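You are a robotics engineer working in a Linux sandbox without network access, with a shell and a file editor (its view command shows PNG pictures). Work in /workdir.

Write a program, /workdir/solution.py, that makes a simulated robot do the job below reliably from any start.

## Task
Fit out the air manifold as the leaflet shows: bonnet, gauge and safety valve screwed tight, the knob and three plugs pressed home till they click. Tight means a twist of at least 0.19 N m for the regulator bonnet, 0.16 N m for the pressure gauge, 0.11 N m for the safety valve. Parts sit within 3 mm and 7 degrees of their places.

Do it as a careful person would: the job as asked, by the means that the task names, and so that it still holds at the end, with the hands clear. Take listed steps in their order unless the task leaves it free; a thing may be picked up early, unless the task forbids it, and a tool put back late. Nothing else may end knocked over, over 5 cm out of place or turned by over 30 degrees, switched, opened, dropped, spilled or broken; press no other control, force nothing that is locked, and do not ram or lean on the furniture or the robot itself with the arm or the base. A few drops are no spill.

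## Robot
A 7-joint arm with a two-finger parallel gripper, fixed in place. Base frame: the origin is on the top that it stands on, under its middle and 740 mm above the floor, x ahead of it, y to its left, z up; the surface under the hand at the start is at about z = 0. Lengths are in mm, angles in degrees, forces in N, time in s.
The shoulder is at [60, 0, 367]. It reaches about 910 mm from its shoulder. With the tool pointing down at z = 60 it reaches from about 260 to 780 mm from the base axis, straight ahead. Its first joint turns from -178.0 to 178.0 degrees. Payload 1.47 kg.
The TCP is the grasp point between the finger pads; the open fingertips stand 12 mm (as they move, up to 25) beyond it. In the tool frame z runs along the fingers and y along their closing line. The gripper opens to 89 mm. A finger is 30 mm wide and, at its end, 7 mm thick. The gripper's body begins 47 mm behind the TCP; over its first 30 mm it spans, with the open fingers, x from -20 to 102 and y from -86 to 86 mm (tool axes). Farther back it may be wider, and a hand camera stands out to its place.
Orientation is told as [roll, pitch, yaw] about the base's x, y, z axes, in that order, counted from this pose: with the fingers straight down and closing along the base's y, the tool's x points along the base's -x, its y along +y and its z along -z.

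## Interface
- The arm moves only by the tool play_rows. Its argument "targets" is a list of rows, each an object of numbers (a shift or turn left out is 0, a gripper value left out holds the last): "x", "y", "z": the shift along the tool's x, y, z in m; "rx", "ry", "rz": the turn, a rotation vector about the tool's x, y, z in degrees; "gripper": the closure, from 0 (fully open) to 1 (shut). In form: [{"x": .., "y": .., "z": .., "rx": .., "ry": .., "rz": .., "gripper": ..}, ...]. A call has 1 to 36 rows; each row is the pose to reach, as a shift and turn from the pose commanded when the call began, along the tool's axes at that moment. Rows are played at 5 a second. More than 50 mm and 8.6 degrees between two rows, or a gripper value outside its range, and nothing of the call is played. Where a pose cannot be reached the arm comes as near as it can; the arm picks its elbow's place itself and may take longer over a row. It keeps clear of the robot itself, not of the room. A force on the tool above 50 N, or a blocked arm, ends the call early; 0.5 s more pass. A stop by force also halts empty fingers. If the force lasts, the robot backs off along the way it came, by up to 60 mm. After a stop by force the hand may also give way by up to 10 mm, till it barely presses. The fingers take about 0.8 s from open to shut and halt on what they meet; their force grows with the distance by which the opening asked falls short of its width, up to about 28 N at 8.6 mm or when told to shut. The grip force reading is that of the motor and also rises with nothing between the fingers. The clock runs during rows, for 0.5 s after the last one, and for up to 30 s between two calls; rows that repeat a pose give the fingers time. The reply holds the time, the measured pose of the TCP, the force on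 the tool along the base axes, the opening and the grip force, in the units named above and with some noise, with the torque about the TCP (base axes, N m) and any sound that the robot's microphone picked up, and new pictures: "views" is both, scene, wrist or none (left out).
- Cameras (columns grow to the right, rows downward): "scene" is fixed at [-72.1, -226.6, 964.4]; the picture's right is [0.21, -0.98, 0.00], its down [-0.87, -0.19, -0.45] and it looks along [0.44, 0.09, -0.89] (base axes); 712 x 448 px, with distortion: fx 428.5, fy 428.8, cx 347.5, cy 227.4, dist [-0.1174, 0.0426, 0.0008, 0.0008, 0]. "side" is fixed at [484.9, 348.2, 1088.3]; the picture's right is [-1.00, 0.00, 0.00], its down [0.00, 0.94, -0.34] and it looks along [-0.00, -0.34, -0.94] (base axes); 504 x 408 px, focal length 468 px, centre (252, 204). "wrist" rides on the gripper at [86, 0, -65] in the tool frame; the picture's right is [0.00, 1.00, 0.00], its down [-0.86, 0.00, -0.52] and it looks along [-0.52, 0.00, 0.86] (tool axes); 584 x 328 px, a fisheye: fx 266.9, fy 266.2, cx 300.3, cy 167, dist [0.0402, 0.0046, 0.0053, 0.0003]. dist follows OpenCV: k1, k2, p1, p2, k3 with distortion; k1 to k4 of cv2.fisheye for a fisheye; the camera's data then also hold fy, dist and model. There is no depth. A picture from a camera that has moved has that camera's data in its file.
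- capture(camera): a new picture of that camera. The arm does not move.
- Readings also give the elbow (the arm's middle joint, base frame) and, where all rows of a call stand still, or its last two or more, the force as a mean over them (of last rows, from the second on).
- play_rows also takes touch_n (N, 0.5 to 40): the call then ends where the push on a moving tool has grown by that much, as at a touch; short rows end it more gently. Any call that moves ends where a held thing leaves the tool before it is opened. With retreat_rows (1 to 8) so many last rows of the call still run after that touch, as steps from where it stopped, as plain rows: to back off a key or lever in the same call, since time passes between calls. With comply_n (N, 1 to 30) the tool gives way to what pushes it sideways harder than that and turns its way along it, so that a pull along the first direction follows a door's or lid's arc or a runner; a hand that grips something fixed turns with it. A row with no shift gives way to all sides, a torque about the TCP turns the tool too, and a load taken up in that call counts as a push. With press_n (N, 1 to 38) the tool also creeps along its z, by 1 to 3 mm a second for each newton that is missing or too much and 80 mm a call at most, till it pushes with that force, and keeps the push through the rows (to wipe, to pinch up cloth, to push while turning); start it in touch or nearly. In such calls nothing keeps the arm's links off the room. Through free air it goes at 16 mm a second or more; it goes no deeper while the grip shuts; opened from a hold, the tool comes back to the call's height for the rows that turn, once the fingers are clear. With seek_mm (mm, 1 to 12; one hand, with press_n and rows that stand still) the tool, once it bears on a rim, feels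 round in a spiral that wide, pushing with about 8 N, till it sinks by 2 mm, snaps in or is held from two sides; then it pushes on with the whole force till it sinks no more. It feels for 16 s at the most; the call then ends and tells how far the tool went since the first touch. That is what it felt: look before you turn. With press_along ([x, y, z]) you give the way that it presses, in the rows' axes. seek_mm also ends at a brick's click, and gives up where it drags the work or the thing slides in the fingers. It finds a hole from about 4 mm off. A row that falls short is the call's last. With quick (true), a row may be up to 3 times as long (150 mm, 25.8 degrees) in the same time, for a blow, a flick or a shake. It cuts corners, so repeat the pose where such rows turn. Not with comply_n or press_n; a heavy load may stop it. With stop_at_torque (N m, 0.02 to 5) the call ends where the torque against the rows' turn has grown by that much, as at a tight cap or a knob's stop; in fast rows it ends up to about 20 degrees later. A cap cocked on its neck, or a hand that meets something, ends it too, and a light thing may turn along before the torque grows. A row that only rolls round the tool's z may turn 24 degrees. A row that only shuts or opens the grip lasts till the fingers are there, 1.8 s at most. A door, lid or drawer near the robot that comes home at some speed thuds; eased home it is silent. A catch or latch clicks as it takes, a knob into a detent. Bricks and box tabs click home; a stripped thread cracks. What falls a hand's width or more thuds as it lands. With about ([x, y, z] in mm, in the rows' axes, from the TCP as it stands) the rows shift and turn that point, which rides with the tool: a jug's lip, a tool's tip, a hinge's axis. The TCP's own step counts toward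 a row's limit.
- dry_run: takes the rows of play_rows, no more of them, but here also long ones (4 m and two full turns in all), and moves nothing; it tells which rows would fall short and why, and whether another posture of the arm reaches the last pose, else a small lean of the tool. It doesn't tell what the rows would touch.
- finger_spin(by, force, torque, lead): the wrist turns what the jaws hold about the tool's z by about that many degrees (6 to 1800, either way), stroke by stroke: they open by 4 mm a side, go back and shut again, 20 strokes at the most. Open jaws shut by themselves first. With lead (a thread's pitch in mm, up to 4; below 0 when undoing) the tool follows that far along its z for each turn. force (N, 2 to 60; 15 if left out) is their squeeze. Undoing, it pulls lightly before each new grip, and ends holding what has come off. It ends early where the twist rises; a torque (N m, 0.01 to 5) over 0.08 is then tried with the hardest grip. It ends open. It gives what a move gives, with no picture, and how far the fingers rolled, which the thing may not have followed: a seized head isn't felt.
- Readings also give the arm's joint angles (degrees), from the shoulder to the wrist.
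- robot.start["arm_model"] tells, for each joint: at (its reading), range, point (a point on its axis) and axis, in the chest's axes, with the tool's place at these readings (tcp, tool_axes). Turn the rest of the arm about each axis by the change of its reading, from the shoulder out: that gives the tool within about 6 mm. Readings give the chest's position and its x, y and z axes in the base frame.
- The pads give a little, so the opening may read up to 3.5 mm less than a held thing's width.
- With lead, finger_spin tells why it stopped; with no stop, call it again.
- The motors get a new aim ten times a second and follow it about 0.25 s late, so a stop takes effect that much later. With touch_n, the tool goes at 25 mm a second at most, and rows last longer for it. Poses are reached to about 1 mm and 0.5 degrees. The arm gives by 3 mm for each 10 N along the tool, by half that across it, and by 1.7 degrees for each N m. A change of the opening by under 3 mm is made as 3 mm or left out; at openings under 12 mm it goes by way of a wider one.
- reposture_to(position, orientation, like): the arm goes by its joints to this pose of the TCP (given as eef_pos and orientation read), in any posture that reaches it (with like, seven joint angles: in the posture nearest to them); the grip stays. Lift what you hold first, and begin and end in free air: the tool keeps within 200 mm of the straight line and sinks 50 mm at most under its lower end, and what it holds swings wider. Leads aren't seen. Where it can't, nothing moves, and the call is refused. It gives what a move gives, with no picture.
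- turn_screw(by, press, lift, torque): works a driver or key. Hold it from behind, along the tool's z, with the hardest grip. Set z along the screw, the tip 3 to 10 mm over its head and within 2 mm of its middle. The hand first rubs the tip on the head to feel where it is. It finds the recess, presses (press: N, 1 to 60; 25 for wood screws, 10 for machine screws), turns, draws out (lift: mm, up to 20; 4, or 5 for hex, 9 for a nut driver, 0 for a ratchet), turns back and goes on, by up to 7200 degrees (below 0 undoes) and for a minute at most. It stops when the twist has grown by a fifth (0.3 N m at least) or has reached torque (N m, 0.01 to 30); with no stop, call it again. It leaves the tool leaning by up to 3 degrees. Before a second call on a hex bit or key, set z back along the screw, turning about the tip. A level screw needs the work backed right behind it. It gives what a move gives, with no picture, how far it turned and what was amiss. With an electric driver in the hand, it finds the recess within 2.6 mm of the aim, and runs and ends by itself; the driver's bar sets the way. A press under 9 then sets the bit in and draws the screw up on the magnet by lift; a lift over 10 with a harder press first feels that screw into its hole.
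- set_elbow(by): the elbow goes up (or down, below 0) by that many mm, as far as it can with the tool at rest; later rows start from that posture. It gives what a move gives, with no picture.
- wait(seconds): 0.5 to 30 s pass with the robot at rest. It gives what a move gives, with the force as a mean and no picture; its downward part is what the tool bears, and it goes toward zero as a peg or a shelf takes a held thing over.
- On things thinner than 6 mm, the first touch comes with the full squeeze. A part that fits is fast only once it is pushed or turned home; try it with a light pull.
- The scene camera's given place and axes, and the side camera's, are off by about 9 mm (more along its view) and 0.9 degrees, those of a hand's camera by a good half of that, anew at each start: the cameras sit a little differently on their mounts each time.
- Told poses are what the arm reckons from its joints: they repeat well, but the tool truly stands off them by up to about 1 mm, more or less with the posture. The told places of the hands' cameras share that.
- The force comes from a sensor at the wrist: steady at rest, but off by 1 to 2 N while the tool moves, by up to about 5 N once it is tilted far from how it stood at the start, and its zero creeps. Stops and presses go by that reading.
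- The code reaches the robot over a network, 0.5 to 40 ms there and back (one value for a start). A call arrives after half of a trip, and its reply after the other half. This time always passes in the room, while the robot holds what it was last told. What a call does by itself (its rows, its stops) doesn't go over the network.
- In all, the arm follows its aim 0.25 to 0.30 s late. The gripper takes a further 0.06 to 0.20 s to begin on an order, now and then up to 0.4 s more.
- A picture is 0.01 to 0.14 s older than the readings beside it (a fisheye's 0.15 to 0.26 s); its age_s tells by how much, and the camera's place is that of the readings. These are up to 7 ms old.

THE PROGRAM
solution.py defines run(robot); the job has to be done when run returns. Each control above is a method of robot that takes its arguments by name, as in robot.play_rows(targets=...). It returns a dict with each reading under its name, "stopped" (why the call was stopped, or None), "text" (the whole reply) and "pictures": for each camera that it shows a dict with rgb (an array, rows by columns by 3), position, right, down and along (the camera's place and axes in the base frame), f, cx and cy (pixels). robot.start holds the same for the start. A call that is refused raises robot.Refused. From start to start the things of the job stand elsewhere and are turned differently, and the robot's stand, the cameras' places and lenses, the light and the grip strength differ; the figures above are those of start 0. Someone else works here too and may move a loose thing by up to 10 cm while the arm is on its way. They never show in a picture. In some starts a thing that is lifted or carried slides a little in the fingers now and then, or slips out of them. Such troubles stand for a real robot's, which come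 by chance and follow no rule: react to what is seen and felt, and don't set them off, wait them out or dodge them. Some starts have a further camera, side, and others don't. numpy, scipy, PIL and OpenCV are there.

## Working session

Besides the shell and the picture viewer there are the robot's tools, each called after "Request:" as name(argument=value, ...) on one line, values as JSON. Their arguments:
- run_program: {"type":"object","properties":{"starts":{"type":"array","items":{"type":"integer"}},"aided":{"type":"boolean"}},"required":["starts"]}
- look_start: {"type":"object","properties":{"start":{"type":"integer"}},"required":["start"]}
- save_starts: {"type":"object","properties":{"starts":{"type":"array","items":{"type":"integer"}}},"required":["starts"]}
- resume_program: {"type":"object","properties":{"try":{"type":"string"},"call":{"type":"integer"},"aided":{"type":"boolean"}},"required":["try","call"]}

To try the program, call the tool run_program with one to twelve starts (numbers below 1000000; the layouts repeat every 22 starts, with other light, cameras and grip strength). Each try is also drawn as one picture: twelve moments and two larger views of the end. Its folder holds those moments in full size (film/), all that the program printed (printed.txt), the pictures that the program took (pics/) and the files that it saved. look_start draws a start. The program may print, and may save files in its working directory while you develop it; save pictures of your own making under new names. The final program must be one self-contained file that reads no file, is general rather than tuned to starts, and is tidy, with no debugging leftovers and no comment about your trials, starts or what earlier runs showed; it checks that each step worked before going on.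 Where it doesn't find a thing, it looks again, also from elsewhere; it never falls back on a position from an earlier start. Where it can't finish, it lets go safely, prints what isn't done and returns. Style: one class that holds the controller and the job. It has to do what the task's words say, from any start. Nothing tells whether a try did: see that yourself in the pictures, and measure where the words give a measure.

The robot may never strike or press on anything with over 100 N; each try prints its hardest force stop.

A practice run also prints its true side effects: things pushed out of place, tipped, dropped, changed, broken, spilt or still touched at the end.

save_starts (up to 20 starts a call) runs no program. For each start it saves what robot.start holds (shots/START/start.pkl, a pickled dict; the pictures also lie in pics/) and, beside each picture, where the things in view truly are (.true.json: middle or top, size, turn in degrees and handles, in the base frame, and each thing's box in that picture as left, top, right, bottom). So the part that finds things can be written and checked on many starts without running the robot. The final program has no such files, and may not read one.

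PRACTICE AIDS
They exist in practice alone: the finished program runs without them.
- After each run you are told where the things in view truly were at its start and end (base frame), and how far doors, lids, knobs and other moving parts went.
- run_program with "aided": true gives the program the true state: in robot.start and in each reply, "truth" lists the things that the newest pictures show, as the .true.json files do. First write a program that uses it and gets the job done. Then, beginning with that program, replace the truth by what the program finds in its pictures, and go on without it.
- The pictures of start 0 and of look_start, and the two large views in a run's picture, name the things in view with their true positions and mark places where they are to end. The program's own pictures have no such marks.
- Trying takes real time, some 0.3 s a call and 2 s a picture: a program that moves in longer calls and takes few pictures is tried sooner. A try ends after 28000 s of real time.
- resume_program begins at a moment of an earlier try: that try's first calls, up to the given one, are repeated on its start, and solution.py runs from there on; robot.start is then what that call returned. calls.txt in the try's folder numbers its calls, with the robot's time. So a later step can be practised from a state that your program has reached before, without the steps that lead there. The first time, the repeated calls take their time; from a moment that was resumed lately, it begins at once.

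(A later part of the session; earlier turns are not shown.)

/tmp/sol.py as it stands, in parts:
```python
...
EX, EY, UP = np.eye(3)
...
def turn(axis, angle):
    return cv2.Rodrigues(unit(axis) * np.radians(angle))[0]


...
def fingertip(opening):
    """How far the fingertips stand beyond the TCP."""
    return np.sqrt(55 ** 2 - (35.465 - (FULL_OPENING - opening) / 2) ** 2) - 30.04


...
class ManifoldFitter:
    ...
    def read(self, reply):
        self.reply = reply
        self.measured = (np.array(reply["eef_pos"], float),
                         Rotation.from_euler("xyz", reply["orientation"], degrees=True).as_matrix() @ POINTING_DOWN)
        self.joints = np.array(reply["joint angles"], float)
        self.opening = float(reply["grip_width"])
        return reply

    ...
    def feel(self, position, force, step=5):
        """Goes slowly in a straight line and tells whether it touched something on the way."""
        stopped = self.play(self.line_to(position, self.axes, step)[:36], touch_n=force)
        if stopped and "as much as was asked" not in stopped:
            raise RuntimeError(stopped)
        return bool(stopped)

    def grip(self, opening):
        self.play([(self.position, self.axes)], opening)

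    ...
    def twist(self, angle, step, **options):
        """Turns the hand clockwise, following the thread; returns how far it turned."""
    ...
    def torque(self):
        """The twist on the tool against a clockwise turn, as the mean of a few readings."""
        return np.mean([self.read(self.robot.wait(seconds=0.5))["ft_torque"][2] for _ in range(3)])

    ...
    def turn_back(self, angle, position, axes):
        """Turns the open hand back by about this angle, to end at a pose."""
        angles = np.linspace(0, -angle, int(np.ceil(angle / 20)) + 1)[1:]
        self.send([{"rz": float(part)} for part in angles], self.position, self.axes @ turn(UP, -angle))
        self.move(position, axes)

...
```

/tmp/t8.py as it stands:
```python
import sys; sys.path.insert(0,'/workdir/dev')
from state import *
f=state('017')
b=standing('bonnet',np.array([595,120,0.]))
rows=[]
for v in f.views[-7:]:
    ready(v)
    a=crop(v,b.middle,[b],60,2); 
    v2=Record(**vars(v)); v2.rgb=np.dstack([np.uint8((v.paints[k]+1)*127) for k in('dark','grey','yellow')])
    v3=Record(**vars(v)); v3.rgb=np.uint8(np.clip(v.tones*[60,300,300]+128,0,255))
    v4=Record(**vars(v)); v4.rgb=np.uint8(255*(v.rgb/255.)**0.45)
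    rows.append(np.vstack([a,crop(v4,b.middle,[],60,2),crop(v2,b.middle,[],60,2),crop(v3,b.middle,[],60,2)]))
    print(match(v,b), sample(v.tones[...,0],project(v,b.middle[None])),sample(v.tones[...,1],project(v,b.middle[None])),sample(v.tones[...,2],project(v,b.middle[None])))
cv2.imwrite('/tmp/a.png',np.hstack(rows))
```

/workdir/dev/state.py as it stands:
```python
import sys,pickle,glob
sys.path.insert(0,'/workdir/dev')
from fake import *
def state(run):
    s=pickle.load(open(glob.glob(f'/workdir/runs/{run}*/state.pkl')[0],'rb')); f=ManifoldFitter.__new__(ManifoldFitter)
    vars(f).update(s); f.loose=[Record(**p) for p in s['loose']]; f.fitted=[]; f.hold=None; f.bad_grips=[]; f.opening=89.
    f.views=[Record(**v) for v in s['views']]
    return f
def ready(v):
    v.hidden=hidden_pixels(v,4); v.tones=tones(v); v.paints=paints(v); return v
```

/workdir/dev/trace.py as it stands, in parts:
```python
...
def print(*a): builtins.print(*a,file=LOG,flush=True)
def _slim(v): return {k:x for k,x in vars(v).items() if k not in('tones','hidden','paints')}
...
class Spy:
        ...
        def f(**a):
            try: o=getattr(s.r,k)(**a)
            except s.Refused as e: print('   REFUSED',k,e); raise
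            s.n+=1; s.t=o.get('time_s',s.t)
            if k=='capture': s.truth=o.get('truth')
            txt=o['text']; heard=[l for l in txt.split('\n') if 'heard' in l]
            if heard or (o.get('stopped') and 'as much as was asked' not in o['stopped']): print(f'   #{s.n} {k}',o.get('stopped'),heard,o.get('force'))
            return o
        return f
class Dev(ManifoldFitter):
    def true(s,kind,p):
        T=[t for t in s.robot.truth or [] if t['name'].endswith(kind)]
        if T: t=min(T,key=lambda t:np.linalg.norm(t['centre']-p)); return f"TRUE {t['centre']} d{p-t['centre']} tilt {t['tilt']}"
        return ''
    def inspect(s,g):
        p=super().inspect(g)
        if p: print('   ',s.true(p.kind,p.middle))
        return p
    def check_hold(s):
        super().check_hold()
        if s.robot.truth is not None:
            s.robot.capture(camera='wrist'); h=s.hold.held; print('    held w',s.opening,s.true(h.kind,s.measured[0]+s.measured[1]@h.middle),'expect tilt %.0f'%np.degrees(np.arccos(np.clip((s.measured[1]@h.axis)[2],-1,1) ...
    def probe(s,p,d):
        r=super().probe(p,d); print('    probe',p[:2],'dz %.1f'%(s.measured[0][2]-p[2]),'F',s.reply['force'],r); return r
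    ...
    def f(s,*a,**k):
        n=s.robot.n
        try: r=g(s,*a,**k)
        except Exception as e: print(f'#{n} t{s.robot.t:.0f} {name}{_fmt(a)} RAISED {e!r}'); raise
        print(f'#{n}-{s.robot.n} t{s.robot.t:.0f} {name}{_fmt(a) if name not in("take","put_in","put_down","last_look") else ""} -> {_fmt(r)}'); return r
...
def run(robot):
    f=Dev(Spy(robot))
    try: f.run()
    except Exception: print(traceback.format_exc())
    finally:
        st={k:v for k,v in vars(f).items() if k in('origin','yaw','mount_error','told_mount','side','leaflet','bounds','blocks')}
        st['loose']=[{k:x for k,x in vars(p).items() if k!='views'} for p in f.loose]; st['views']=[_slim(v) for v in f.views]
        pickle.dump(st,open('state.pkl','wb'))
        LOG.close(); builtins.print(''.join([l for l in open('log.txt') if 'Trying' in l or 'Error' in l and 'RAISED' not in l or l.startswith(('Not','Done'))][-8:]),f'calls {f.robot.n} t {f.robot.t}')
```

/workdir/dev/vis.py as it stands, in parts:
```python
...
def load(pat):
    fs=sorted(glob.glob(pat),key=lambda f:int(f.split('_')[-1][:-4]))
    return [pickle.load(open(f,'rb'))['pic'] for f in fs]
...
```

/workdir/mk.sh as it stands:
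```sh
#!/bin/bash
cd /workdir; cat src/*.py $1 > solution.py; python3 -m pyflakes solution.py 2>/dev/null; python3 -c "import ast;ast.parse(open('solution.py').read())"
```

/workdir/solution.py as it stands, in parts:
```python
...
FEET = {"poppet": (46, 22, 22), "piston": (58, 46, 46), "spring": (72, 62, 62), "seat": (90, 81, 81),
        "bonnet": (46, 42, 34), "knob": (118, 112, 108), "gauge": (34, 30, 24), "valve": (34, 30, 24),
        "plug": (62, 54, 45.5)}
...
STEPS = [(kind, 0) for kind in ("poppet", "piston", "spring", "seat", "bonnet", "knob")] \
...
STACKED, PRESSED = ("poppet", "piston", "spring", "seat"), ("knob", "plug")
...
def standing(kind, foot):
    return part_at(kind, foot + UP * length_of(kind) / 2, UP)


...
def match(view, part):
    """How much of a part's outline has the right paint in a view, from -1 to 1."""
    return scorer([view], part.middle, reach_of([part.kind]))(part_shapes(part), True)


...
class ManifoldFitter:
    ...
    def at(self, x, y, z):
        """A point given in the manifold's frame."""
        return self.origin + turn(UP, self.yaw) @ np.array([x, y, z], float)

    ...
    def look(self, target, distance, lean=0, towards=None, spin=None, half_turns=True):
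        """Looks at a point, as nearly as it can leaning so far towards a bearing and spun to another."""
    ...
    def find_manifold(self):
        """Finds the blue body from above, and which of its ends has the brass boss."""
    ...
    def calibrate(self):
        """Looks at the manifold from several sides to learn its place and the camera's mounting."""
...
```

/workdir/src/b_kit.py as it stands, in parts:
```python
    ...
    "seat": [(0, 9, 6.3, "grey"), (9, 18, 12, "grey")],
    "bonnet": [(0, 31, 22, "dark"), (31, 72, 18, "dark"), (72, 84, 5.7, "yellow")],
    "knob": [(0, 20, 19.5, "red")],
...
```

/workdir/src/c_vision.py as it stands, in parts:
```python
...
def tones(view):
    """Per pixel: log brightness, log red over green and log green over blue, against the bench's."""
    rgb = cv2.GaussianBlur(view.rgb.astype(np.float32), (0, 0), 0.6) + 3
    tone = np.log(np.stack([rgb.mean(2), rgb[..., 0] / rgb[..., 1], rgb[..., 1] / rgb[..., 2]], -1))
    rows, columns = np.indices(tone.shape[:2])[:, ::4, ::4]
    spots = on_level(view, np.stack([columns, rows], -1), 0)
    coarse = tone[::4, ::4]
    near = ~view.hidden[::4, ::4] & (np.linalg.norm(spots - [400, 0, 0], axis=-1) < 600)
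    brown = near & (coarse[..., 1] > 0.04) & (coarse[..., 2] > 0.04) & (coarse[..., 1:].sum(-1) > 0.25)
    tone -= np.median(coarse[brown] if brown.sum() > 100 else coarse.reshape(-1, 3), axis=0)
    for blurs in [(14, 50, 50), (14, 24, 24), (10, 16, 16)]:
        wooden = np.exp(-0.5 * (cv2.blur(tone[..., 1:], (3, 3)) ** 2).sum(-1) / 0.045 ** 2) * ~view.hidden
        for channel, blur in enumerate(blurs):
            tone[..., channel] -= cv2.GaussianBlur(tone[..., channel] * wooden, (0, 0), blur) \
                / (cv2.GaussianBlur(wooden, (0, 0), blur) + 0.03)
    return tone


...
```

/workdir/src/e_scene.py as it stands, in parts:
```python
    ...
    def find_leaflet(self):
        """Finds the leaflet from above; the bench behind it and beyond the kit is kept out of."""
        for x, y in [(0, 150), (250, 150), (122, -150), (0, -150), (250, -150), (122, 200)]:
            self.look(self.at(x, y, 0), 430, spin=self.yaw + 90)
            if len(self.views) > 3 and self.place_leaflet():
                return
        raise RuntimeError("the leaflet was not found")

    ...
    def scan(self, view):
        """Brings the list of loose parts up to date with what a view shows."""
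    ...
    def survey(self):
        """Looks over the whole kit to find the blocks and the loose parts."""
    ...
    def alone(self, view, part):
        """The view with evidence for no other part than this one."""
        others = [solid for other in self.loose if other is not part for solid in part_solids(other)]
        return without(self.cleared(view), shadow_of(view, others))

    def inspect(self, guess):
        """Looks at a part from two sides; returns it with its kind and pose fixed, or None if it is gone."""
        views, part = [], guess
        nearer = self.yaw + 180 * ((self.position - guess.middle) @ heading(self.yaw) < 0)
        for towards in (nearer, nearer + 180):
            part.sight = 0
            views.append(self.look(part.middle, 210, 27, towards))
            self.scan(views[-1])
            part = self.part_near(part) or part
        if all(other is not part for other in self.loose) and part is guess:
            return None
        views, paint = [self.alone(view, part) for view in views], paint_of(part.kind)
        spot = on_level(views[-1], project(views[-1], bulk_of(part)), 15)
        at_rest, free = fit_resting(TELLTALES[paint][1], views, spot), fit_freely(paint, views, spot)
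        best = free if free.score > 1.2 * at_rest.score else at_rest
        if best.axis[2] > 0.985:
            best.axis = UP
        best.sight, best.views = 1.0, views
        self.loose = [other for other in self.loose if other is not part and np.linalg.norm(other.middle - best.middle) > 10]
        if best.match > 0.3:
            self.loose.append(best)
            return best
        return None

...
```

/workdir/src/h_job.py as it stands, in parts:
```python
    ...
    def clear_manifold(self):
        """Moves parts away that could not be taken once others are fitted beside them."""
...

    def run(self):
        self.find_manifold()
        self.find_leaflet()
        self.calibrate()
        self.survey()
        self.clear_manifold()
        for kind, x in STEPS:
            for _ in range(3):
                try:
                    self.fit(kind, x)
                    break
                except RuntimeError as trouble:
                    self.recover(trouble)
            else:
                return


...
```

```bash
cd /workdir; (time python3 /tmp/t4.py) > /tmp/t4_before.txt 2>&1; python3 - <<'E'
import re
p='src/c_vision.py'; s=open(p).read()
s=s.replace("""    for blurs in [(14, 50, 50), (14, 24, 24), (10, 16, 16)]:
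        wooden = np.exp(-0.5 * (cv2.blur(tone[..., 1:], (3, 3)) ** 2).sum(-1) / 0.045 ** 2) * ~view.hidden
""","""    for darkest, blurs in [(-9, (40, 50, 50)), (-1.1, (14, 24, 24)), (-0.7, (10, 16, 16))]:
        wooden = np.exp(-0.5 * (cv2.blur(tone[..., 1:], (3, 3)) ** 2).sum(-1) / 0.045 ** 2) \\
            * ~view.hidden * (tone[..., 0] > darkest)
""")
open(p,'w').write(s)
p='src/b_kit.py'; s=open(p).read()
s=s.replace('[(0, 31, 22, "dark"), (31, 72, 18, "dark")','[(0, 31, 22.3, "dark"), (31, 72, 19, "dark")')
open(p,'w').write(s)
E
python3 /tmp/t8.py; (time python3 /tmp/t4.py) > /tmp/t4_after.txt 2>&1; grep -v '^S.* | $' /tmp/t4_before.txt | cut -c1-170; echo; grep -v '^S.* | $' /tmp/t4_after.txt | cut -c1-170
```

```text
0.8591304692789438 [-0.37] [-0.16] [-0.25]
0.8797402452194619 [-1.34] [0.] [-0.21]
0.865264099752372 [-1.43] [-0.02] [-0.21]
0.8813861071397076 [-1.44] [-0.03] [-0.33]
0.8686982021136114 [-0.34] [-0.17] [-0.26]
0.873296148838141 [-1.45] [-0.17] [-0.13]
0.8698577897581337 [-0.38] [-0.14] [-0.29]
S0 L0  | bon gau gau kno pis pis plu plu plu pop sea spr val
  piston->seat at [643.  84.  13.] err [ 0.11  1.22 -4.  ] tilt 0->0 match 0.81 sight 0.56
  valve->valve at [595. 366.  17.] err [ 1.99  0.6  -5.49] tilt 65->94 match 0.67 sight 0.81 FREE valve x1.33 err [ 1.31 -0.5  -0.67] tilt 62 match 0.87
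  seat->seat at [597.  96.   9.] err [ 0.93 -1.04  0.  ] tilt 180->180 match 0.87 sight 0.53 FREE seat x1.12 err [-1.05  0.34  1.28] tilt 153 match 0.90
S30 L8  | bon gau kno plu plu plu pop sea sea spr val
S32 L10  | bon gau kno pis pis plu plu plu sea sea sea sea spr val
  piston->seat at [677. 340.  13.] err [ 0.65 -1.99 -4.  ] tilt 0->0 match 0.13 sight 0.84 FREE seat x1.65 err [ 0.37 -2.24 24.34] tilt 115 match 0.27
  gauge->gauge at [484. 409.  17.] err [ 1.   -0.57  0.27] tilt 53->53 match 0.87 sight 1.00 FREE gauge x1.12 err [ 0.92 -0.45 -1.03] tilt 53 match 0.89
S41 L19  | bon gau gau kno pis plu plu plu pop sea sea spr val
  knob->knob at [335. 387.  10.] err [-0.34 -0.61  0.  ] tilt 0->0 match 0.90 sight 0.88 FREE knob x1.10 err [-0.31  0.16 -3.96] tilt 4 match 0.96
S42 L20 bon gau kno pis pis plu plu plu pop sea spr val | bon gau kno pis pis plu plu plu pop sea spr val
S43 L21  | bon gau kno pis plu plu plu plu pop sea spr val
  plug->poppet at [405.  33.  27.] err [ 3.19 -5.   -9.  ] tilt 0->0 match 0.74 sight 0.58 FREE plug x1.85 err [-0.18  0.56  3.55] tilt 5 match 0.90
poppet 21 err [0.69 1.3  1.95] match [0.47 0.57 0.74] free [0.92 1.  ] 0.2
piston 20 err [0.9  1.66 2.15] match [0.13 0.68 0.86] free [1.01 1.07] 0.5
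spring 20 err [0.7  1.75 2.08] match [0.7  0.72 0.76] free [0.99 1.02] 0.1
seat 20 err [0.78 1.62 2.15] match [0.74 0.76 0.87] free [0.99 1.01] 0.5
bonnet 22 err [1.06 1.73 2.35] match [0.76 0.8  0.89] free [1.02 1.07] 0.8
knob 21 err [0.46 0.95 1.52] match [0.84 0.86 0.88] free [1.08 1.09] 0.1
gauge 21 err [0.83 1.27 1.55] match [0.59 0.71 0.79] free [0.94 1.07] 0.7
valve 20 err [0.69 1.61 2.08] match [0.67 0.78 0.85] free [1.   1.03] 0.5
plug 63 err [0.66 1.58 5.93] match [0.66 0.79 0.85] free [1.02 1.04] 0.3

real	2m55.736s
user	5m41.104s
sys	0m4.521s

S0 L0  | bon gau gau kno pis pis plu plu plu pop sea spr val
  piston->seat at [643.  84.  13.] err [ 0.29  1.43 -4.  ] tilt 0->0 match 0.81 sight 0.56
  valve->valve at [595. 366.  17.] err [ 1.99  0.6  -5.49] tilt 65->94 match 0.67 sight 0.81 FREE valve x1.33 err [ 1.31 -0.5  -0.67] tilt 62 match 0.87
  seat->seat at [597.  96.   9.] err [ 0.93 -1.04  0.  ] tilt 180->180 match 0.87 sight 0.53 FREE seat x1.11 err [-1.3   0.08  1.52] tilt 152 match 0.89
  gauge->gauge at [360. 702.  21.] err [ 1.43 -0.53 -0.5 ] tilt 0->0 match 0.70 sight 0.53 FREE gauge x1.10 err [ 1.94 -1.42  1.66] tilt 2 match 0.71
S30 L8  | bon gau kno plu plu plu pop sea sea spr val
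S32 L10  | bon gau kno pis pis plu plu plu sea sea sea spr val
  piston->seat at [677. 340.  13.] err [ 0.55 -1.95 -4.  ] tilt 0->0 match 0.13 sight 0.84 FREE seat x1.63 err [ 0.48 -2.04 24.31] tilt 115 match 0.26
  gauge->gauge at [484. 409.  17.] err [ 1.02 -0.33  0.27] tilt 53->53 match 0.88 sight 1.00 FREE gauge x1.12 err [ 0.83 -0.25 -0.74] tilt 53 match 0.89
S41 L19  | bon gau gau kno pis plu plu plu pop sea sea spr val
  knob->knob at [335. 387.  10.] err [-0.34 -0.61  0.  ] tilt 0->0 match 0.90 sight 0.88 FREE knob x1.10 err [-0.31  0.16 -3.96] tilt 4 match 0.96
S42 L20 bon gau kno pis pis plu plu plu pop sea spr val | bon gau kno pis pis plu plu plu pop sea spr val
S43 L21  | bon gau kno pis plu plu plu plu pop sea spr val
  plug->poppet at [405.  33.  27.] err [ 3.19 -5.   -9.  ] tilt 0->0 match 0.74 sight 0.58 FREE plug x1.85 err [-0.18  0.56  3.55] tilt 5 match 0.90
poppet 21 err [0.69 1.3  1.95] match [0.47 0.57 0.74] free [0.92 1.  ] 0.2
piston 20 err [0.93 1.67 2.03] match [0.13 0.68 0.86] free [1.02 1.07] 0.5
spring 20 err [0.7  1.75 2.08] match [0.7  0.72 0.76] free [0.99 1.02] 0.1
seat 20 err [0.72 1.63 2.18] match [0.74 0.76 0.87] free [0.99 1.01] 0.5
bonnet 22 err [1.14 1.91 2.22] match [0.84 0.85 0.9 ] free [1.03 1.08] 0.7
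knob 21 err [0.46 0.95 1.52] match [0.84 0.86 0.88] free [1.08 1.09] 0.1
gauge 21 err [0.84 1.28 1.52] match [0.68 0.72 0.88] free [0.95 1.07] 0.7
valve 20 err [0.7  1.61 2.08] match [0.67 0.78 0.85] free [1.   1.03] 0.5
plug 63 err [0.65 1.58 5.93] match [0.66 0.79 0.85] free [1.02 1.04] 0.3

real	3m0.808s
user	5m51.751s
sys	0m4.615s
```

View /tmp/a.png

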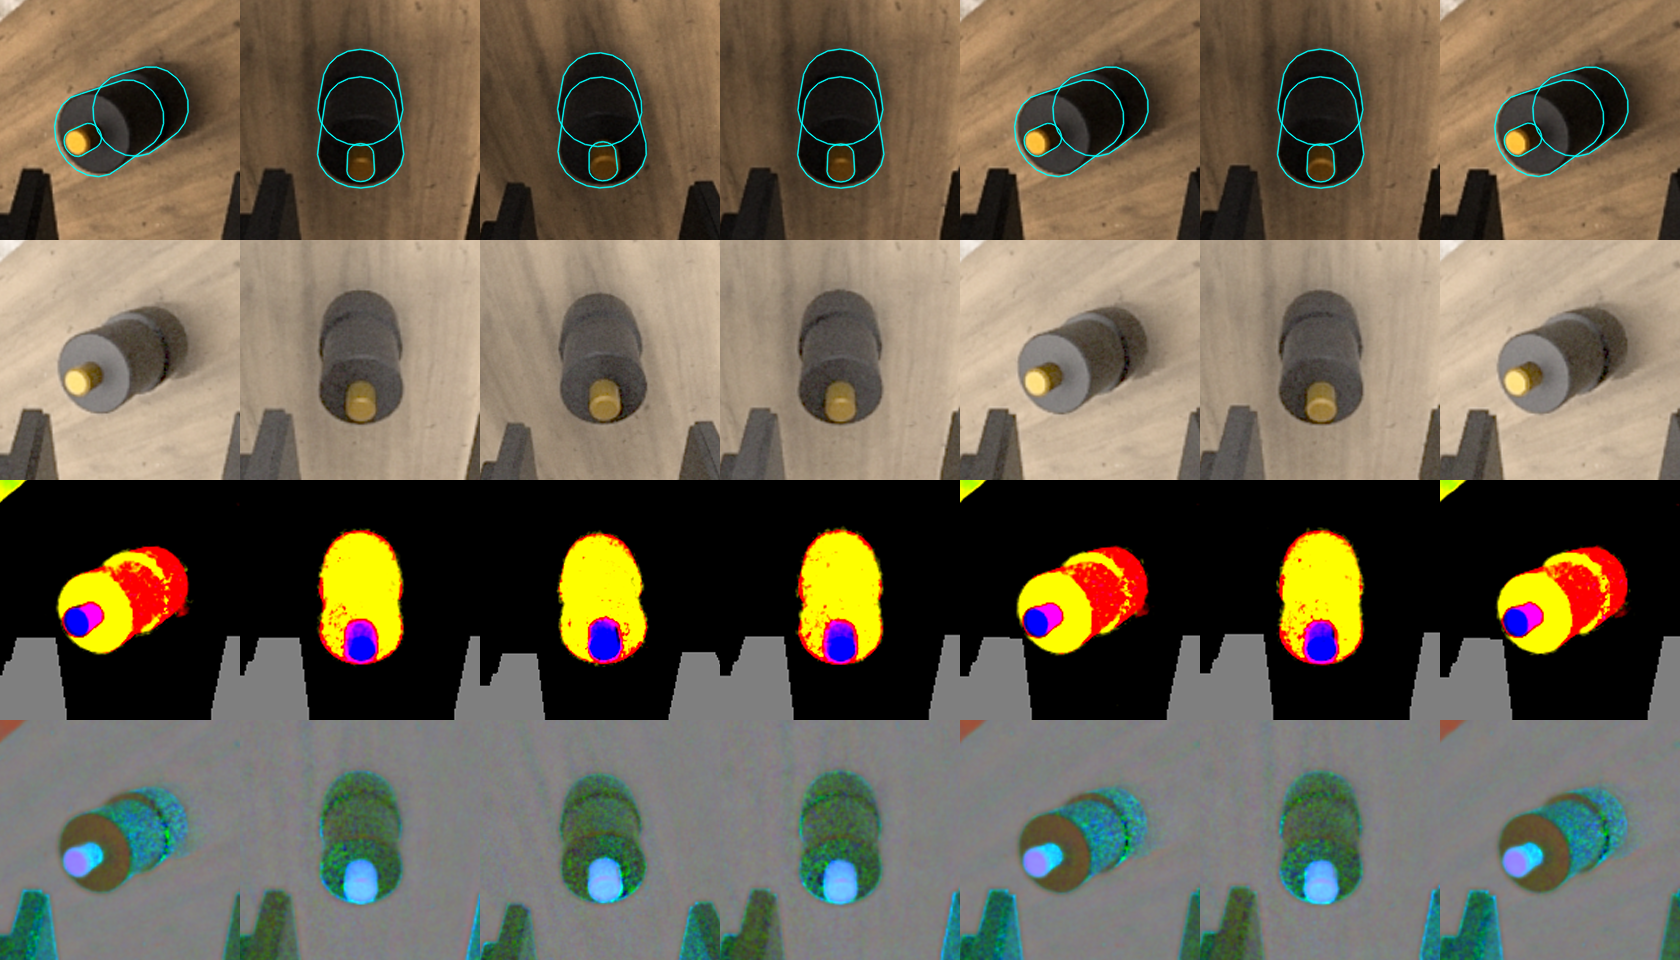

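```bash
cd /workdir; python3 - <<'E'
p='src/e_scene.py'; s=open(p).read()
s=s.replace("""            part.sight = 0
            views.append(self.look(part.middle, 210, 27, towards))
            self.scan(views[-1])
""","""            views.append(self.look(part.middle, 210, 27, towards))
            part.sight = np.inf if match(self.alone(views[-1], part), part) > 0.6 else 0
            self.scan(views[-1])
""")
open(p,'w').write(s)
p='dev/trace.py'; s=open(p).read()
s=s.replace("""class Dev(ManifoldFitter):
""","""STATES={}; RESUME=None
def _state(f):
    st={k:v for k,v in vars(f).items() if k in('origin','yaw','mount_error','told_mount','side','leaflet','bounds','blocks')}
    for n in('loose','fitted'): st[n]=[{k:x for k,x in vars(p).items() if k!='views'} for p in getattr(f,n)]
    return pickle.loads(pickle.dumps(st))
class Dev(ManifoldFitter):
    def fit(s,kind,x):
        STATES.setdefault(STEPS.index((kind,x)),(s.robot.n,_state(s))); return super().fit(kind,x)
""")
s=s.replace("""    try: f.run()
""","""    try:
        if RESUME:
            import base64,zlib
            step,st=pickle.loads(zlib.decompress(base64.b64decode(RESUME))); vars(f).update(st)
            f.loose,f.fitted=[[Record(**p) for p in st[n]] for n in('loose','fitted')]
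            f.prepare=lambda:None
            if 'experiment' in globals(): experiment(f)
            else: f.run()
        else: f.run()
""")
s=s.replace("""        st={k:v for k,v in vars(f).items() if k in('origin','yaw','mount_error','told_mount','side','leaflet','bounds','blocks')}
        st['loose']=[{k:x for k,x in vars(p).items() if k!='views'} for p in f.loose]; st['views']=[_slim(v) for v in f.views]
""","""        st=_state(f); st['views']=[_slim(v) for v in f.views]; pickle.dump(STATES,open('steps.pkl','wb'))
""")
open(p,'w').write(s)
p='src/h_job.py'; s=open(p).read()
s=s.replace("""    def run(self):
        self.find_manifold()
        self.find_leaflet()
        self.calibrate()
        self.survey()
        self.clear_manifold()
        for kind, x in STEPS:
""","""    def prepare(self):
        self.find_manifold()
        self.find_leaflet()
        self.calibrate()
        self.survey()
        self.clear_manifold()

    def run(self):
        self.prepare()
        for kind, x in STEPS[len(self.fitted):]:
""")
open(p,'w').write(s)
E
cat > dev/mkresume.py <<'E'
import sys,glob,pickle,zlib,base64,subprocess
run,step=sys.argv[1],int(sys.argv[2]); d=glob.glob(f'/workdir/runs/{run}*')[0]
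n,st=pickle.load(open(d+'/steps.pkl','rb'))[step]
subprocess.run(['/workdir/mk.sh','dev/trace.py '+' '.join(sys.argv[3:])])
open('/workdir/solution.py','a').write(f"\nRESUME={base64.b64encode(zlib.compress(pickle.dumps((step,st)))).decode()!r}\n")
print(d,'call',n)
E
python3 - <<'E'
import sys; sys.path.insert(0,'/workdir/dev')
from state import *
s=pickle.load(open('runs/017_start0/state.pkl','rb')); f=state('017'); del s['views']
s['loose']=[p for p in s['loose'] if not(p['kind']=='gauge' and p['axis'][2]<0)]
s['loose'][-1]['middle'][2]=42; s['loose'][-1]['match']=.9
s['fitted']=[vars(standing(k,f.at(0,0,FEET[k][2]))) for k in STACKED]
pickle.dump({4:(260,s)},open('runs/017_start0/steps.pkl','wb'))
E
python3 dev/mkresume.py 017 4; sed -n 256,266p runs/017_start0/calls.txt | cut -c1-200
```

```text
/workdir/runs/017_start0 call 260
256 377.3 s play_rows
257 379.5 s play_rows
258 380.8 s play_rows
259 381.7 s play_rows
260 383.7 s play_rows
261 386.0 s reposture_to
262 387.1 s wait
263 387.1 s capture
264 390.4 s reposture_to
265 391.4 s wait
266 391.4 s capture
```

Request:
resume_program(try="017_start0", call=260, aided=true)

```text
start 0: the program crashed; ended at 384 s after 0 calls; force stops 0; side effects: none; picture: runs/018_start0/film.png
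truly, at the start (base frame, mm): valve poppet middle [406.0, -177.0, 18.0], turned -11.0 degrees; nylon piston middle [567.0, 6.0, 13.0], turned -9.0 degrees; coil spring middle [568.0, 90.0, 14.0], turned -77.0 degrees; spring seat middle [720.0, -205.0, 9.0], turned -56.0 degrees; regulator bonnet middle [842.0, -142.0, 21.0], turned -124.0 degrees; regulator knob middle [431.0, -48.0, 10.0], turned -147.0 degrees; pressure gauge middle [644.0, -153.0, 21.0], turned -179.0 degrees; safety valve middle [306.0, -55.0, 11.0], turned 162.0 degrees; blanking plug middle [194.0, -32.0, 9.0], turned -152.0 degrees; blanking plug middle [64.0, -251.0, 9.0], turned 57.0 degrees; blanking plug middle [227.0, -300.0, 9.0], turned -51.0 degrees; drilled block middle [550.0, -230.0, 9.0], turned 180.0 degrees; plug block middle [270.0, -230.0, 12.0], turned 180.0 degrees; leaflet middle [368.0, -449.0, 133.0], turned 176.0 degrees
truly, at the end (base frame, mm): nylon piston middle [525.0, -110.0, 59.0], turned -24.0 degrees; coil spring middle [525.0, -110.0, 76.0], turned -107.0 degrees; spring seat middle [525.0, -110.0, 90.0], turned -130.0 degrees; regulator bonnet middle [595.0, 120.0, 42.0], turned -106.0 degrees; regulator knob middle [475.0, 0.0, 10.0], turned -133.0 degrees; pressure gauge middle [644.0, -153.0, 21.0], turned -179.0 degrees; safety valve middle [419.0, 120.0, 12.0], turned 91.0 degrees; blanking plug middle [194.0, -32.0, 9.0], turned -152.0 degrees; blanking plug middle [64.0, -251.0, 9.0], turned 57.0 degrees; blanking plug middle [227.0, -300.0, 9.0], turned -51.0 degrees; drilled block middle [550.0, -230.0, 9.0], turned 180.0 degrees
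Traceback (most recent call last):
  File "solution.py", line 1667, in run
    f=Dev(Spy(robot))
  File "solution.py", line 735, in __init__
    picture = robot.start["pictures"]["wrist"]
              ~~~~~~~~~~~~~~~~~~~~~~~^^^^^^^^^
KeyError: 'wrist'
```

```bash
cd /workdir; python3 - <<'E'
p='dev/trace.py'; s=open(p).read()
s=s.replace("""    f=Dev(Spy(robot))
""","""    spy=Spy(robot)
    if RESUME: spy.start={**robot.start,'pictures':spy.capture(camera='wrist')['pictures']}
    f=Dev(spy)
""")
open(p,'w').write(s)
E
python3 dev/mkresume.py 017 4
```

```text
/workdir/runs/017_start0 call 260
```

Request:
resume_program(try="017_start0", call=260, aided=true)

```text
start 0: the program ran to its end; ended at 965 s after 504 calls; force stops 0; side effects: none; picture: runs/019_start0/film.png
truly, at the start (base frame, mm): valve poppet middle [406.0, -177.0, 18.0], turned -11.0 degrees; nylon piston middle [567.0, 6.0, 13.0], turned -9.0 degrees; coil spring middle [568.0, 90.0, 14.0], turned -77.0 degrees; spring seat middle [720.0, -205.0, 9.0], turned -56.0 degrees; regulator bonnet middle [842.0, -142.0, 21.0], turned -124.0 degrees; regulator knob middle [431.0, -48.0, 10.0], turned -147.0 degrees; pressure gauge middle [644.0, -153.0, 21.0], turned -179.0 degrees; safety valve middle [306.0, -55.0, 11.0], turned 162.0 degrees; blanking plug middle [194.0, -32.0, 9.0], turned -152.0 degrees; blanking plug middle [64.0, -251.0, 9.0], turned 57.0 degrees; blanking plug middle [227.0, -300.0, 9.0], turned -51.0 degrees; drilled block middle [550.0, -230.0, 9.0], turned 180.0 degrees; plug block middle [270.0, -230.0, 12.0], turned 180.0 degrees; leaflet middle [368.0, -449.0, 133.0], turned 176.0 degrees
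truly, at the end (base frame, mm): nylon piston middle [525.0, -110.0, 59.0], turned -24.0 degrees; coil spring middle [525.0, -110.0, 76.0], turned -107.0 degrees; regulator bonnet middle [525.0, -110.0, 76.0], turned 155.0 degrees; regulator knob middle [575.0, 60.0, 10.0], turned 92.0 degrees; pressure gauge middle [644.0, -153.0, 21.0], turned -179.0 degrees; safety valve middle [419.0, 120.0, 12.0], turned 91.0 degrees; blanking plug middle [194.0, -32.0, 9.0], turned -152.0 degrees; blanking plug middle [64.0, -251.0, 9.0], turned 57.0 degrees; blanking plug middle [227.0, -300.0, 9.0], turned -51.0 degrees; drilled block middle [550.0, -230.0, 9.0], turned 180.0 degrees; plug block middle [270.0, -230.0, 12.0], turned 180.0 degrees
Trying again: the knob finds nothing to rest on.
Trying again: the knob finds nothing to rest on.
Trying again: the knob finds nothing to rest on.
 calls 504 t 965.3
```

```bash
cd /workdir; cut -c1-220 runs/019_start0/log.txt | awk '/twist\(/{printf "%s %s>%s ",$3,$4,$NF; next} /torque\(/{printf "T%s; ",$NF; next} {print}' | head -70
```

```text
    TRUE [595.0, 120.0, 42.0] d[0.3 0.4 0. ] tilt 0
#1-8 t391 inspect(<bonnet [594.1 120.4  42. ] ax[  0   0 100] m0.90>) -> <bonnet [595.3 120.4  42. ] ax[  0   0 100] m0.88>
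#8-8 t391 plan(<bonnet [595.3 120.4  42. ] ax[  0   0 100] m0.88> [ 525.  -109.7   -0.2] 100) -> (<grip sl0 w38 c2 tipH50> <at [595.3 120.4  74. ] q[  13   30    0  110    0   40 -152] op52 c6> <final [ 525.  -109.7  115
#10-12 t398 last_look -> ([ 0. -0.  0.] R)
    held w 38.0 TRUE [595.0, 120.0, 102.0] d[ 0.  -0.1  0.6] tilt 0 expect tilt 0
#8-18 t407 take -> None
    held w 38.0 TRUE [525.0, -110.0, 165.0] d[-0.5  0.2  0.5] tilt 0 expect tilt 0
    probe [ 525.  -109.7] dz -2.5 F [0.2, 0.2, 0.5] True
    probe [ 526.3 -109.7] dz -2.3 F [-2.9, -0.1, 1.7] True
    probe [ 524.4 -108.6] dz -1.6 F [0.0, -1.1, 0.6] True
    probe [ 525.6 -110.8] dz 3.5 F [0.3, 0.3, 0.0] True
    probe [ 525.6 -108.6] dz -1.5 F [-0.3, -0.2, 0.5] True
#18-44 t441 put_in -> None
T0.01; twist(330.00 20)>292.90 T-0.03; twist(37.10 20)>34.40 T-0.04; T0.03; twist(330.00 20)>292.70 T-0.00; twist(37.30 20)>34.90 T-0.03; T-0.03;    #82 play_rows stopped in row 17: the torque grew by the amount asked; the commanded pose is now the measured one [] [0.0, 0.8, 0.3]
twist(330.00 20)>286.20 T-0.12;    #86 play_rows stopped in row 2: the torque grew by the amount asked; the commanded pose is now the measured one [] [0.0, 0.8, 0.8]
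twist(43.80 20)>4.20 T-0.11;    #90 play_rows stopped in row 2: the torque grew by the amount asked; the commanded pose is now the measured one [] [0.4, 0.6, 1.0]
twist(39.60 20)>1.20 T-0.12;    #94 play_rows stopped in row 2: the torque grew by the amount asked; the commanded pose is now the measured one [] [0.6, 0.4, 0.8]
twist(38.40 20)>0.90 T-0.10;    #98 play_rows stopped in row 2: the torque grew by the amount asked; the commanded pose is now the measured one [] [0.5, 0.4, 0.6]
twist(37.50 20)>1.20 T-0.16;    #102 play_rows stopped in row 2: the torque grew by the amount asked; the commanded pose is now the measured one [] [0.2, 0.5, 1.0]
twist(36.30 20)>1.90 T-0.19;    #106 play_rows stopped in row 2: the torque grew by the amount asked; the commanded pose is now the measured one [] [0.5, 0.6, 0.8]
twist(34.40 20)>1.50 T-0.23;    #110 play_rows stopped in row 2: the torque grew by the amount asked; the commanded pose is now the measured one [] [0.8, 0.6, 0.4]
twist(32.90 20)>1.10 T-0.21;    #114 play_rows stopped in row 2: the torque grew by the amount asked; the commanded pose is now the measured one [] [0.9, 0.6, 0.1]
twist(31.80 20)>1.20 T-0.19;    #118 play_rows stopped in row 2: the torque grew by the amount asked; the commanded pose is now the measured one [] [1.1, 0.5, 0.1]
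twist(30.60 20)>1.20 T-0.20;    #122 play_rows stopped in row 2: the torque grew by the amount asked; the commanded pose is now the measured one [] [0.1, 0.8, 0.7]
twist(29.40 20)>1.90 T-0.22;    #126 play_rows stopped in row 2: the torque grew by the amount asked; the commanded pose is now the measured one [] [0.7, 0.7, 0.1]
twist(27.50 20)>1.20 T-0.19;    #130 play_rows stopped in row 2: the torque grew by the amount asked; the commanded pose is now the measured one [] [0.9, 0.6, 0.2]
twist(26.30 20)>0.80 T-0.20;    #134 play_rows stopped in row 2: the torque grew by the amount asked; the commanded pose is now the measured one [] [0.8, 0.4, 0.0]
twist(25.50 20)>0.90 T-0.21;    #138 play_rows stopped in row 2: the torque grew by the amount asked; the commanded pose is now the measured one [] [-1.5, 0.9, 1.1]
twist(24.60 20)>1.30 T-0.29;    #142 play_rows stopped in row 2: the torque grew by the amount asked; the commanded pose is now the measured one [] [-1.6, 1.0, 0.6]
twist(23.30 20)>1.00 T-0.19;    #146 play_rows stopped in row 2: the torque grew by the amount asked; the commanded pose is now the measured one [] [0.7, 0.4, 0.0]
twist(22.30 20)>0.70 T-0.22;    #150 play_rows stopped in row 2: the torque grew by the amount asked; the commanded pose is now the measured one [] [0.6, 0.3, 0.3]
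twist(21.60 20)>1.50 T-0.19;    #154 play_rows stopped in row 2: the torque grew by the amount asked; the commanded pose is now the measured one [] [0.9, 0.1, 0.0]
twist(20.10 20)>1.20 T-0.21;    #158 play_rows stopped in row 1: the torque grew by the amount asked; the commanded pose is now the measured one [] [-1.2, 0.6, 1.6]
twist(18.90 20)>1.60 T-0.19;    #162 play_rows stopped in row 1: the torque grew by the amount asked; the commanded pose is now the measured one [] [0.9, 0.2, -0.1]
twist(17.30 20)>1.30 T-0.05;    #166 play_rows stopped in row 1: the torque grew by the amount asked; the commanded pose is now the measured one [] [0.8, 1.3, 0.6]
twist(16.00 20)>1.10 T-0.11;    #170 play_rows stopped in row 1: the torque grew by the amount asked; the commanded pose is now the measured one [] [1.0, 0.3, 0.0]
twist(14.90 20)>0.90 T-0.08;    #174 play_rows stopped in row 1: the torque grew by the amount asked; the commanded pose is now the measured one [] [0.8, 0.4, 0.2]
twist(14.00 20)>0.50 T-0.11;    #178 play_rows stopped in row 1: the torque grew by the amount asked; the commanded pose is now the measured one [] [-0.6, 1.0, 0.9]
twist(13.50 20)>0.60 T-0.10;    #182 play_rows stopped in row 1: the torque grew by the amount asked; the commanded pose is now the measured one [] [1.1, 0.2, 0.1]
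twist(12.90 20)>1.20 T-0.16;    #186 play_rows stopped in row 1: the torque grew by the amount asked; the commanded pose is now the measured one [] [0.8, 0.6, 0.5]
twist(11.70 20)>1.00 T-0.18;    #190 play_rows stopped in row 1: the torque grew by the amount asked; the commanded pose is now the measured one [] [1.4, 0.4, 0.1]
twist(10.70 20)>0.80 T-0.20;    #194 play_rows stopped in row 1: the torque grew by the amount asked; the commanded pose is now the measured one [] [1.0, 0.4, 0.2]
twist(9.90 20)>0.80 T-0.19;    #198 play_rows stopped in row 1: the torque grew by the amount asked; the commanded pose is now the measured one [] [0.9, 0.4, 0.0]
twist(9.10 20)>0.70 T-0.23;    #202 play_rows stopped in row 1: the torque grew by the amount asked; the commanded pose is now the measured one [] [1.2, 0.5, 0.1]
twist(8.40 20)>0.90 T-0.27;    #206 play_rows stopped in row 1: the torque grew by the amount asked; the commanded pose is now the measured one [] [0.7, 0.8, 0.1]
twist(7.50 20)>0.80 T-0.31;    #210 play_rows stopped in row 1: the torque grew by the amount asked; the commanded pose is now the measured one [] [0.7, 0.6, 0.0]
twist(6.70 20)>0.60 T-0.30;    #214 play_rows stopped in row 1: the torque grew by the amount asked; the commanded pose is now the measured one [] [0.4, 0.9, 0.0]
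twist(6.10 20)>1.20 T-0.30; T0.02;    #225 play_rows stopped in row 2: the torque grew by the amount asked; the commanded pose is now the measured one [] [0.1, 0.7, 0.0]
twist(330.00 20)>1.60 T-0.27;    #229 play_rows stopped in row 2: the torque grew by the amount asked; the commanded pose is now the measured one [] [0.8, 0.7, 0.1]
twist(328.40 20)>4.40 T-0.26;    #233 play_rows stopped in row 2: the torque grew by the amount asked; the commanded pose is now the measured one [] [0.5, 0.7, 0.4]
twist(324.00 20)>1.40 T-0.26;    #237 play_rows stopped in row 2: the torque grew by the amount asked; the commanded pose is now the measured one [] [-0.5, 1.3, 0.6]
twist(322.60 20)>1.20 T-0.20;    #241 play_rows stopped in row 2: the torque grew by the amount asked; the commanded pose is now the measured one [] [-0.1, 0.8, -0.2]
twist(321.40 20)>1.30 T-0.08;    #245 play_rows stopped in row 2: the torque grew by the amount asked; the commanded pose is now the measured one [] [0.8, 0.3, -0.1]
twist(320.10 20)>1.20 T-0.28;    #249 play_rows stopped in row 2: the torque grew by the amount asked; the commanded pose is now the measured one [] [-0.5, 1.1, 0.6]
twist(318.90 20)>1.90 T-0.02;    #253 play_rows stopped in row 2: the torque grew by the amount asked; the commanded pose is now the measured one [] [0.8, 0.8, -0.1]
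twist(317.00 20)>1.40 T-0.31;    #257 play_rows stopped in row 2: the torque grew by the amount asked; the commanded pose is now the measured one [] [0.5, 0.1, 0.4]
twist(315.60 20)>2.70 T-0.18;    #261 play_rows stopped in row 2: the torque grew by the amount asked; the commanded pose is now the measured one [] [1.0, -0.1, -0.2]
twist(312.90 20)>1.10 T-0.07;    #265 play_rows stopped in row 2: the torque grew by the amount asked; the commanded pose is now the measured one [] [-2.7, 2.6, 2.9]
twist(311.80 20)>1.90 T-0.10;    #269 play_rows stopped in row 2: the torque grew by the amount asked; the commanded pose is now the measured one [] [0.1, 0.8, 0.5]
twist(309.90 20)>2.50 T-0.16;    #273 play_rows stopped in row 2: the torque grew by the amount asked; the commanded pose is now the measured one [] [0.1, 0.3, 0.5]
twist(307.40 20)>2.40 T-0.19;    #277 play_rows stopped in row 2: the torque grew by the amount asked; the commanded pose is now the measured one [] [0.2, 0.7, 0.3]
twist(305.00 20)>1.40 T-0.21;    #281 play_rows stopped in row 2: the torque grew by the amount asked; the commanded pose is now the measured one [] [0.2, 0.7, 0.3]
twist(303.60 20)>1.50 T-0.23;    #285 play_rows stopped in row 2: the torque grew by the amount asked; the commanded pose is now the measured one [] [0.2, 0.6, 0.3]
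twist(302.10 20)>1.30 T-0.24;    #289 play_rows stopped in row 2: the torque grew by the amount asked; the commanded pose is now the measured one [] [0.3, 1.1, 0.1]
twist(300.80 20)>2.90 T-0.27;    #293 play_rows stopped in row 2: the torque grew by the amount asked; the commanded pose is now the measured one [] [-1.1, 2.3, 1.1]
twist(297.90 20)>2.80 T-0.17;    #297 play_rows stopped in row 2: the torque grew by the amount asked; the commanded pose is now the measured one [] [0.7, 1.6, 0.0]
twist(295.10 20)>2.20 T-0.21;    #301 play_rows stopped in row 2: the torque grew by the amount asked; the commanded pose is now the measured one [] [-0.1, -0.1, 0.7]
twist(292.90 20)>1.80 T-0.14;    #305 play_rows stopped in row 2: the torque grew by the amount asked; the commanded pose is now the measured one [] [0.1, 1.0, 0.2]
twist(291.10 20)>0.80 T-0.22;    #309 play_rows stopped in row 2: the torque grew by the amount asked; the commanded pose is now the measured one [] [0.1, 0.2, 0.4]
twist(290.30 20)>2.00 T-0.24;    #313 play_rows stopped in row 2: the torque grew by the amount asked; the commanded pose is now the measured one [] [0.0, 0.5, 0.3]
```

```bash
cd /workdir; cut -c1-200 runs/019_start0/log.txt | grep -v 'twist(\|torque' | sed -n '14,45p'; grep -n 'heard' runs/019_start0/log.txt | head
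```

```text
#44-406 t826 screw(<bonnet [ 525.  -109.7   75.8] ax[  0   0 100] m0.00>) -> 0.32
bonnet twist 0.3233333333333333
#406-411 t834 touch_top(<bonnet [ 525.  -109.7   75.8] ax[  0   0 100] m0.00>) -> 0.81
bonnet excess 0.8102802971105518
#1-412 t836 fit(bonnet 0) -> None
    TRUE [475.0, 0.0, 10.0] d[0.6 0.4 0. ] tilt 0
#412-418 t842 inspect(<knob [475.1   0.6  10. ] ax[  0   0 100] m0.92>) -> <knob [475.6   0.4  10. ] ax[  0   0 100] m0.85>
#418-418 t842 plan(<knob [475.6   0.4  10. ] ax[  0   0 100] m0.85> [ 525.  -109.7   -0.2] 100) -> (<grip sl0 w39.0 c4 tipH5> <at [475.6   0.4  29. ] q[   0   19    0  140    0   21 -150] op53.0 c12> 
#420-422 t848 last_look -> ([-0. -0.  0.] R)
    held w 38.0 TRUE [476.0, 0.0, 70.0] d[-0.3  0.4 -0.2] tilt 0 expect tilt 0
#418-428 t856 take -> None
    held w 38.0 TRUE [525.0, -110.0, 172.0] d[-0.1  0.5 -0.4] tilt 0 expect tilt 0
    probe [ 525.  -109.7] dz -4.7 F [0.5, 0.5, -0.3] False
#428 t867 put_in(<final [ 525.  -109.7  140.7] q[-13  13   0 125   0  42 -58] op53.0 c9>) RAISED RuntimeError('the knob finds nothing to rest on')
#412 t867 fit(knob 0) RAISED RuntimeError('the knob finds nothing to rest on')
Trying again: the knob finds nothing to rest on.
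    held w 38.0 TRUE [576.0, 59.0, 70.0] d[-0.6  0.3 -0.4] tilt 0 expect tilt 0
#436-443 t881 put_down -> None
    TRUE [575.0, 60.0, 10.0] d[-0.   0.4  0. ] tilt 0
#443-450 t889 inspect(<knob [574.9  60.3  10. ] ax[  0   0 100] m1.00>) -> <knob [575.   60.4  10. ] ax[  0   0 100] m0.86>
#450-450 t889 plan(<knob [575.   60.4  10. ] ax[  0   0 100] m0.86> [ 525.  -109.7   -0.2] 100) -> (<grip sl0 w39.0 c4 tipH5> <at [575.   60.4  29. ] q[   7   32    0  117    0   31 -128] op53.0 c5> <
#452-454 t894 last_look -> ([ 0. -0.  0.] R)
    held w 38.9 TRUE [575.0, 60.0, 70.0] d[-0.6  0.6  0. ] tilt 0 expect tilt 0
#450-460 t902 take -> None
    held w 38.9 TRUE [525.0, -110.0, 172.0] d[-0.1 -0.4  0. ] tilt 0 expect tilt 0
    probe [ 525.  -109.7] dz -5.0 F [0.4, 0.2, -0.2] False
#460 t910 put_in(<final [ 525.  -109.7  140.7] q[ -13   13    0  125    0   42 -118] op53.0 c11>) RAISED RuntimeError('the knob finds nothing to rest on')
#443 t910 fit(knob 0) RAISED RuntimeError('the knob finds nothing to rest on')
Trying again: the knob finds nothing to rest on.
    held w 38.9 TRUE [575.0, 59.0, 71.0] d[ 0.3  0.5 -0.7] tilt 0 expect tilt 0
#467-474 t924 put_down -> None
    TRUE [575.0, 61.0, 10.0] d[-0.8 -0.3  0. ] tilt 0
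```

```bash
cd /workdir; sed -n '336,346p;684,697p' runs/019_start0/calls.txt; cat > dev/x1.py <<'E'
def experiment(f):
    R=f.robot
    def yaw():
        R.capture(camera='wrist'); t=[t for t in R.truth if 'bonnet' in t['name']]
        return (t[0]['yaw'],t[0]['centre'][2]) if t else None
    def steps(n,a):
        for i in range(n):
            f.twist(a,a); t=[f.read(R.wait(seconds=0.5))['ft_torque'][2] for _ in range(3)]
            print(i,'j7',f.joints[6],t,'grip',f.reply['grip_force'],f.opening,yaw())
    print(f.position,f.joints,yaw())
    steps(14,3)
    f.grip(56); f.turn_back(120,f.position,f.axes@turn(UP,-120)); print('open',yaw(),f.torque())
    f.feel(f.position*[1,1,0]+(34+22+fingertip(45))*UP,4); f.grip(0); print('skirt',f.position,f.opening,yaw(),f.torque())
    steps(12,3)
    f.twist(40,8); print(f.torque(),yaw())
    f.grip(56); print('open',yaw(),f.torque())
E
python3 dev/mkresume.py 019 4 dev/x1.py
```

```text
336 491.8 s play_rows
337 493.4 s play_rows
338 495.1 s play_rows
339 496.1 s wait
340 497.1 s wait
341 498.2 s wait
342 504.6 s play_rows
343 505.6 s wait
344 506.6 s wait
345 507.7 s wait
346 508.6 s play_rows
684 851.1 s play_rows
685 852.7 s play_rows
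686 854.5 s play_rows
687 856.2 s play_rows
688 856.3 s capture
689 857.3 s reposture_to
690 859.8 s reposture_to
691 859.9 s capture
692 862.5 s play_rows
693 863.2 s play_rows
694 864.0 s play_rows
695 867.2 s play_rows
696 869.0 s play_rows
697 871.0 s reposture_to
/workdir/runs/019_start0 call 1
```

Request:
resume_program(try="019_start0", call=342, aided=true)

```text
start 0: the program ran to its end; ended at 631 s after 155 calls; force stops 0; side effects: none; picture: runs/020_start0/film.png
truly, at the start (base frame, mm): valve poppet middle [406.0, -177.0, 18.0], turned -11.0 degrees; nylon piston middle [567.0, 6.0, 13.0], turned -9.0 degrees; coil spring middle [568.0, 90.0, 14.0], turned -77.0 degrees; spring seat middle [720.0, -205.0, 9.0], turned -56.0 degrees; regulator bonnet middle [842.0, -142.0, 21.0], turned -124.0 degrees; regulator knob middle [431.0, -48.0, 10.0], turned -147.0 degrees; pressure gauge middle [644.0, -153.0, 21.0], turned -179.0 degrees; safety valve middle [306.0, -55.0, 11.0], turned 162.0 degrees; blanking plug middle [194.0, -32.0, 9.0], turned -152.0 degrees; blanking plug middle [64.0, -251.0, 9.0], turned 57.0 degrees; blanking plug middle [227.0, -300.0, 9.0], turned -51.0 degrees; drilled block middle [550.0, -230.0, 9.0], turned 180.0 degrees; plug block middle [270.0, -230.0, 12.0], turned 180.0 degrees; leaflet middle [368.0, -449.0, 133.0], turned 176.0 degrees
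truly, at the end (base frame, mm): nylon piston middle [525.0, -110.0, 59.0], turned -24.0 degrees; coil spring middle [525.0, -110.0, 76.0], turned -107.0 degrees; regulator bonnet middle [525.0, -110.0, 76.0], turned 149.0 degrees; regulator knob middle [475.0, 0.0, 10.0], turned -133.0 degrees; pressure gauge middle [644.0, -153.0, 21.0], turned -179.0 degrees; safety valve middle [419.0, 120.0, 12.0], turned 91.0 degrees; blanking plug middle [194.0, -32.0, 9.0], turned -152.0 degrees; blanking plug middle [64.0, -251.0, 9.0], turned 57.0 degrees; blanking plug middle [227.0, -300.0, 9.0], turned -51.0 degrees; drilled block middle [550.0, -230.0, 9.0], turned 180.0 degrees; plug block middle [270.0, -230.0, 12.0], turned 180.0 degrees; leaflet middle [368.0, -449.0, 133.0], turned 176.0 degrees
 calls 155 t 630.8
```

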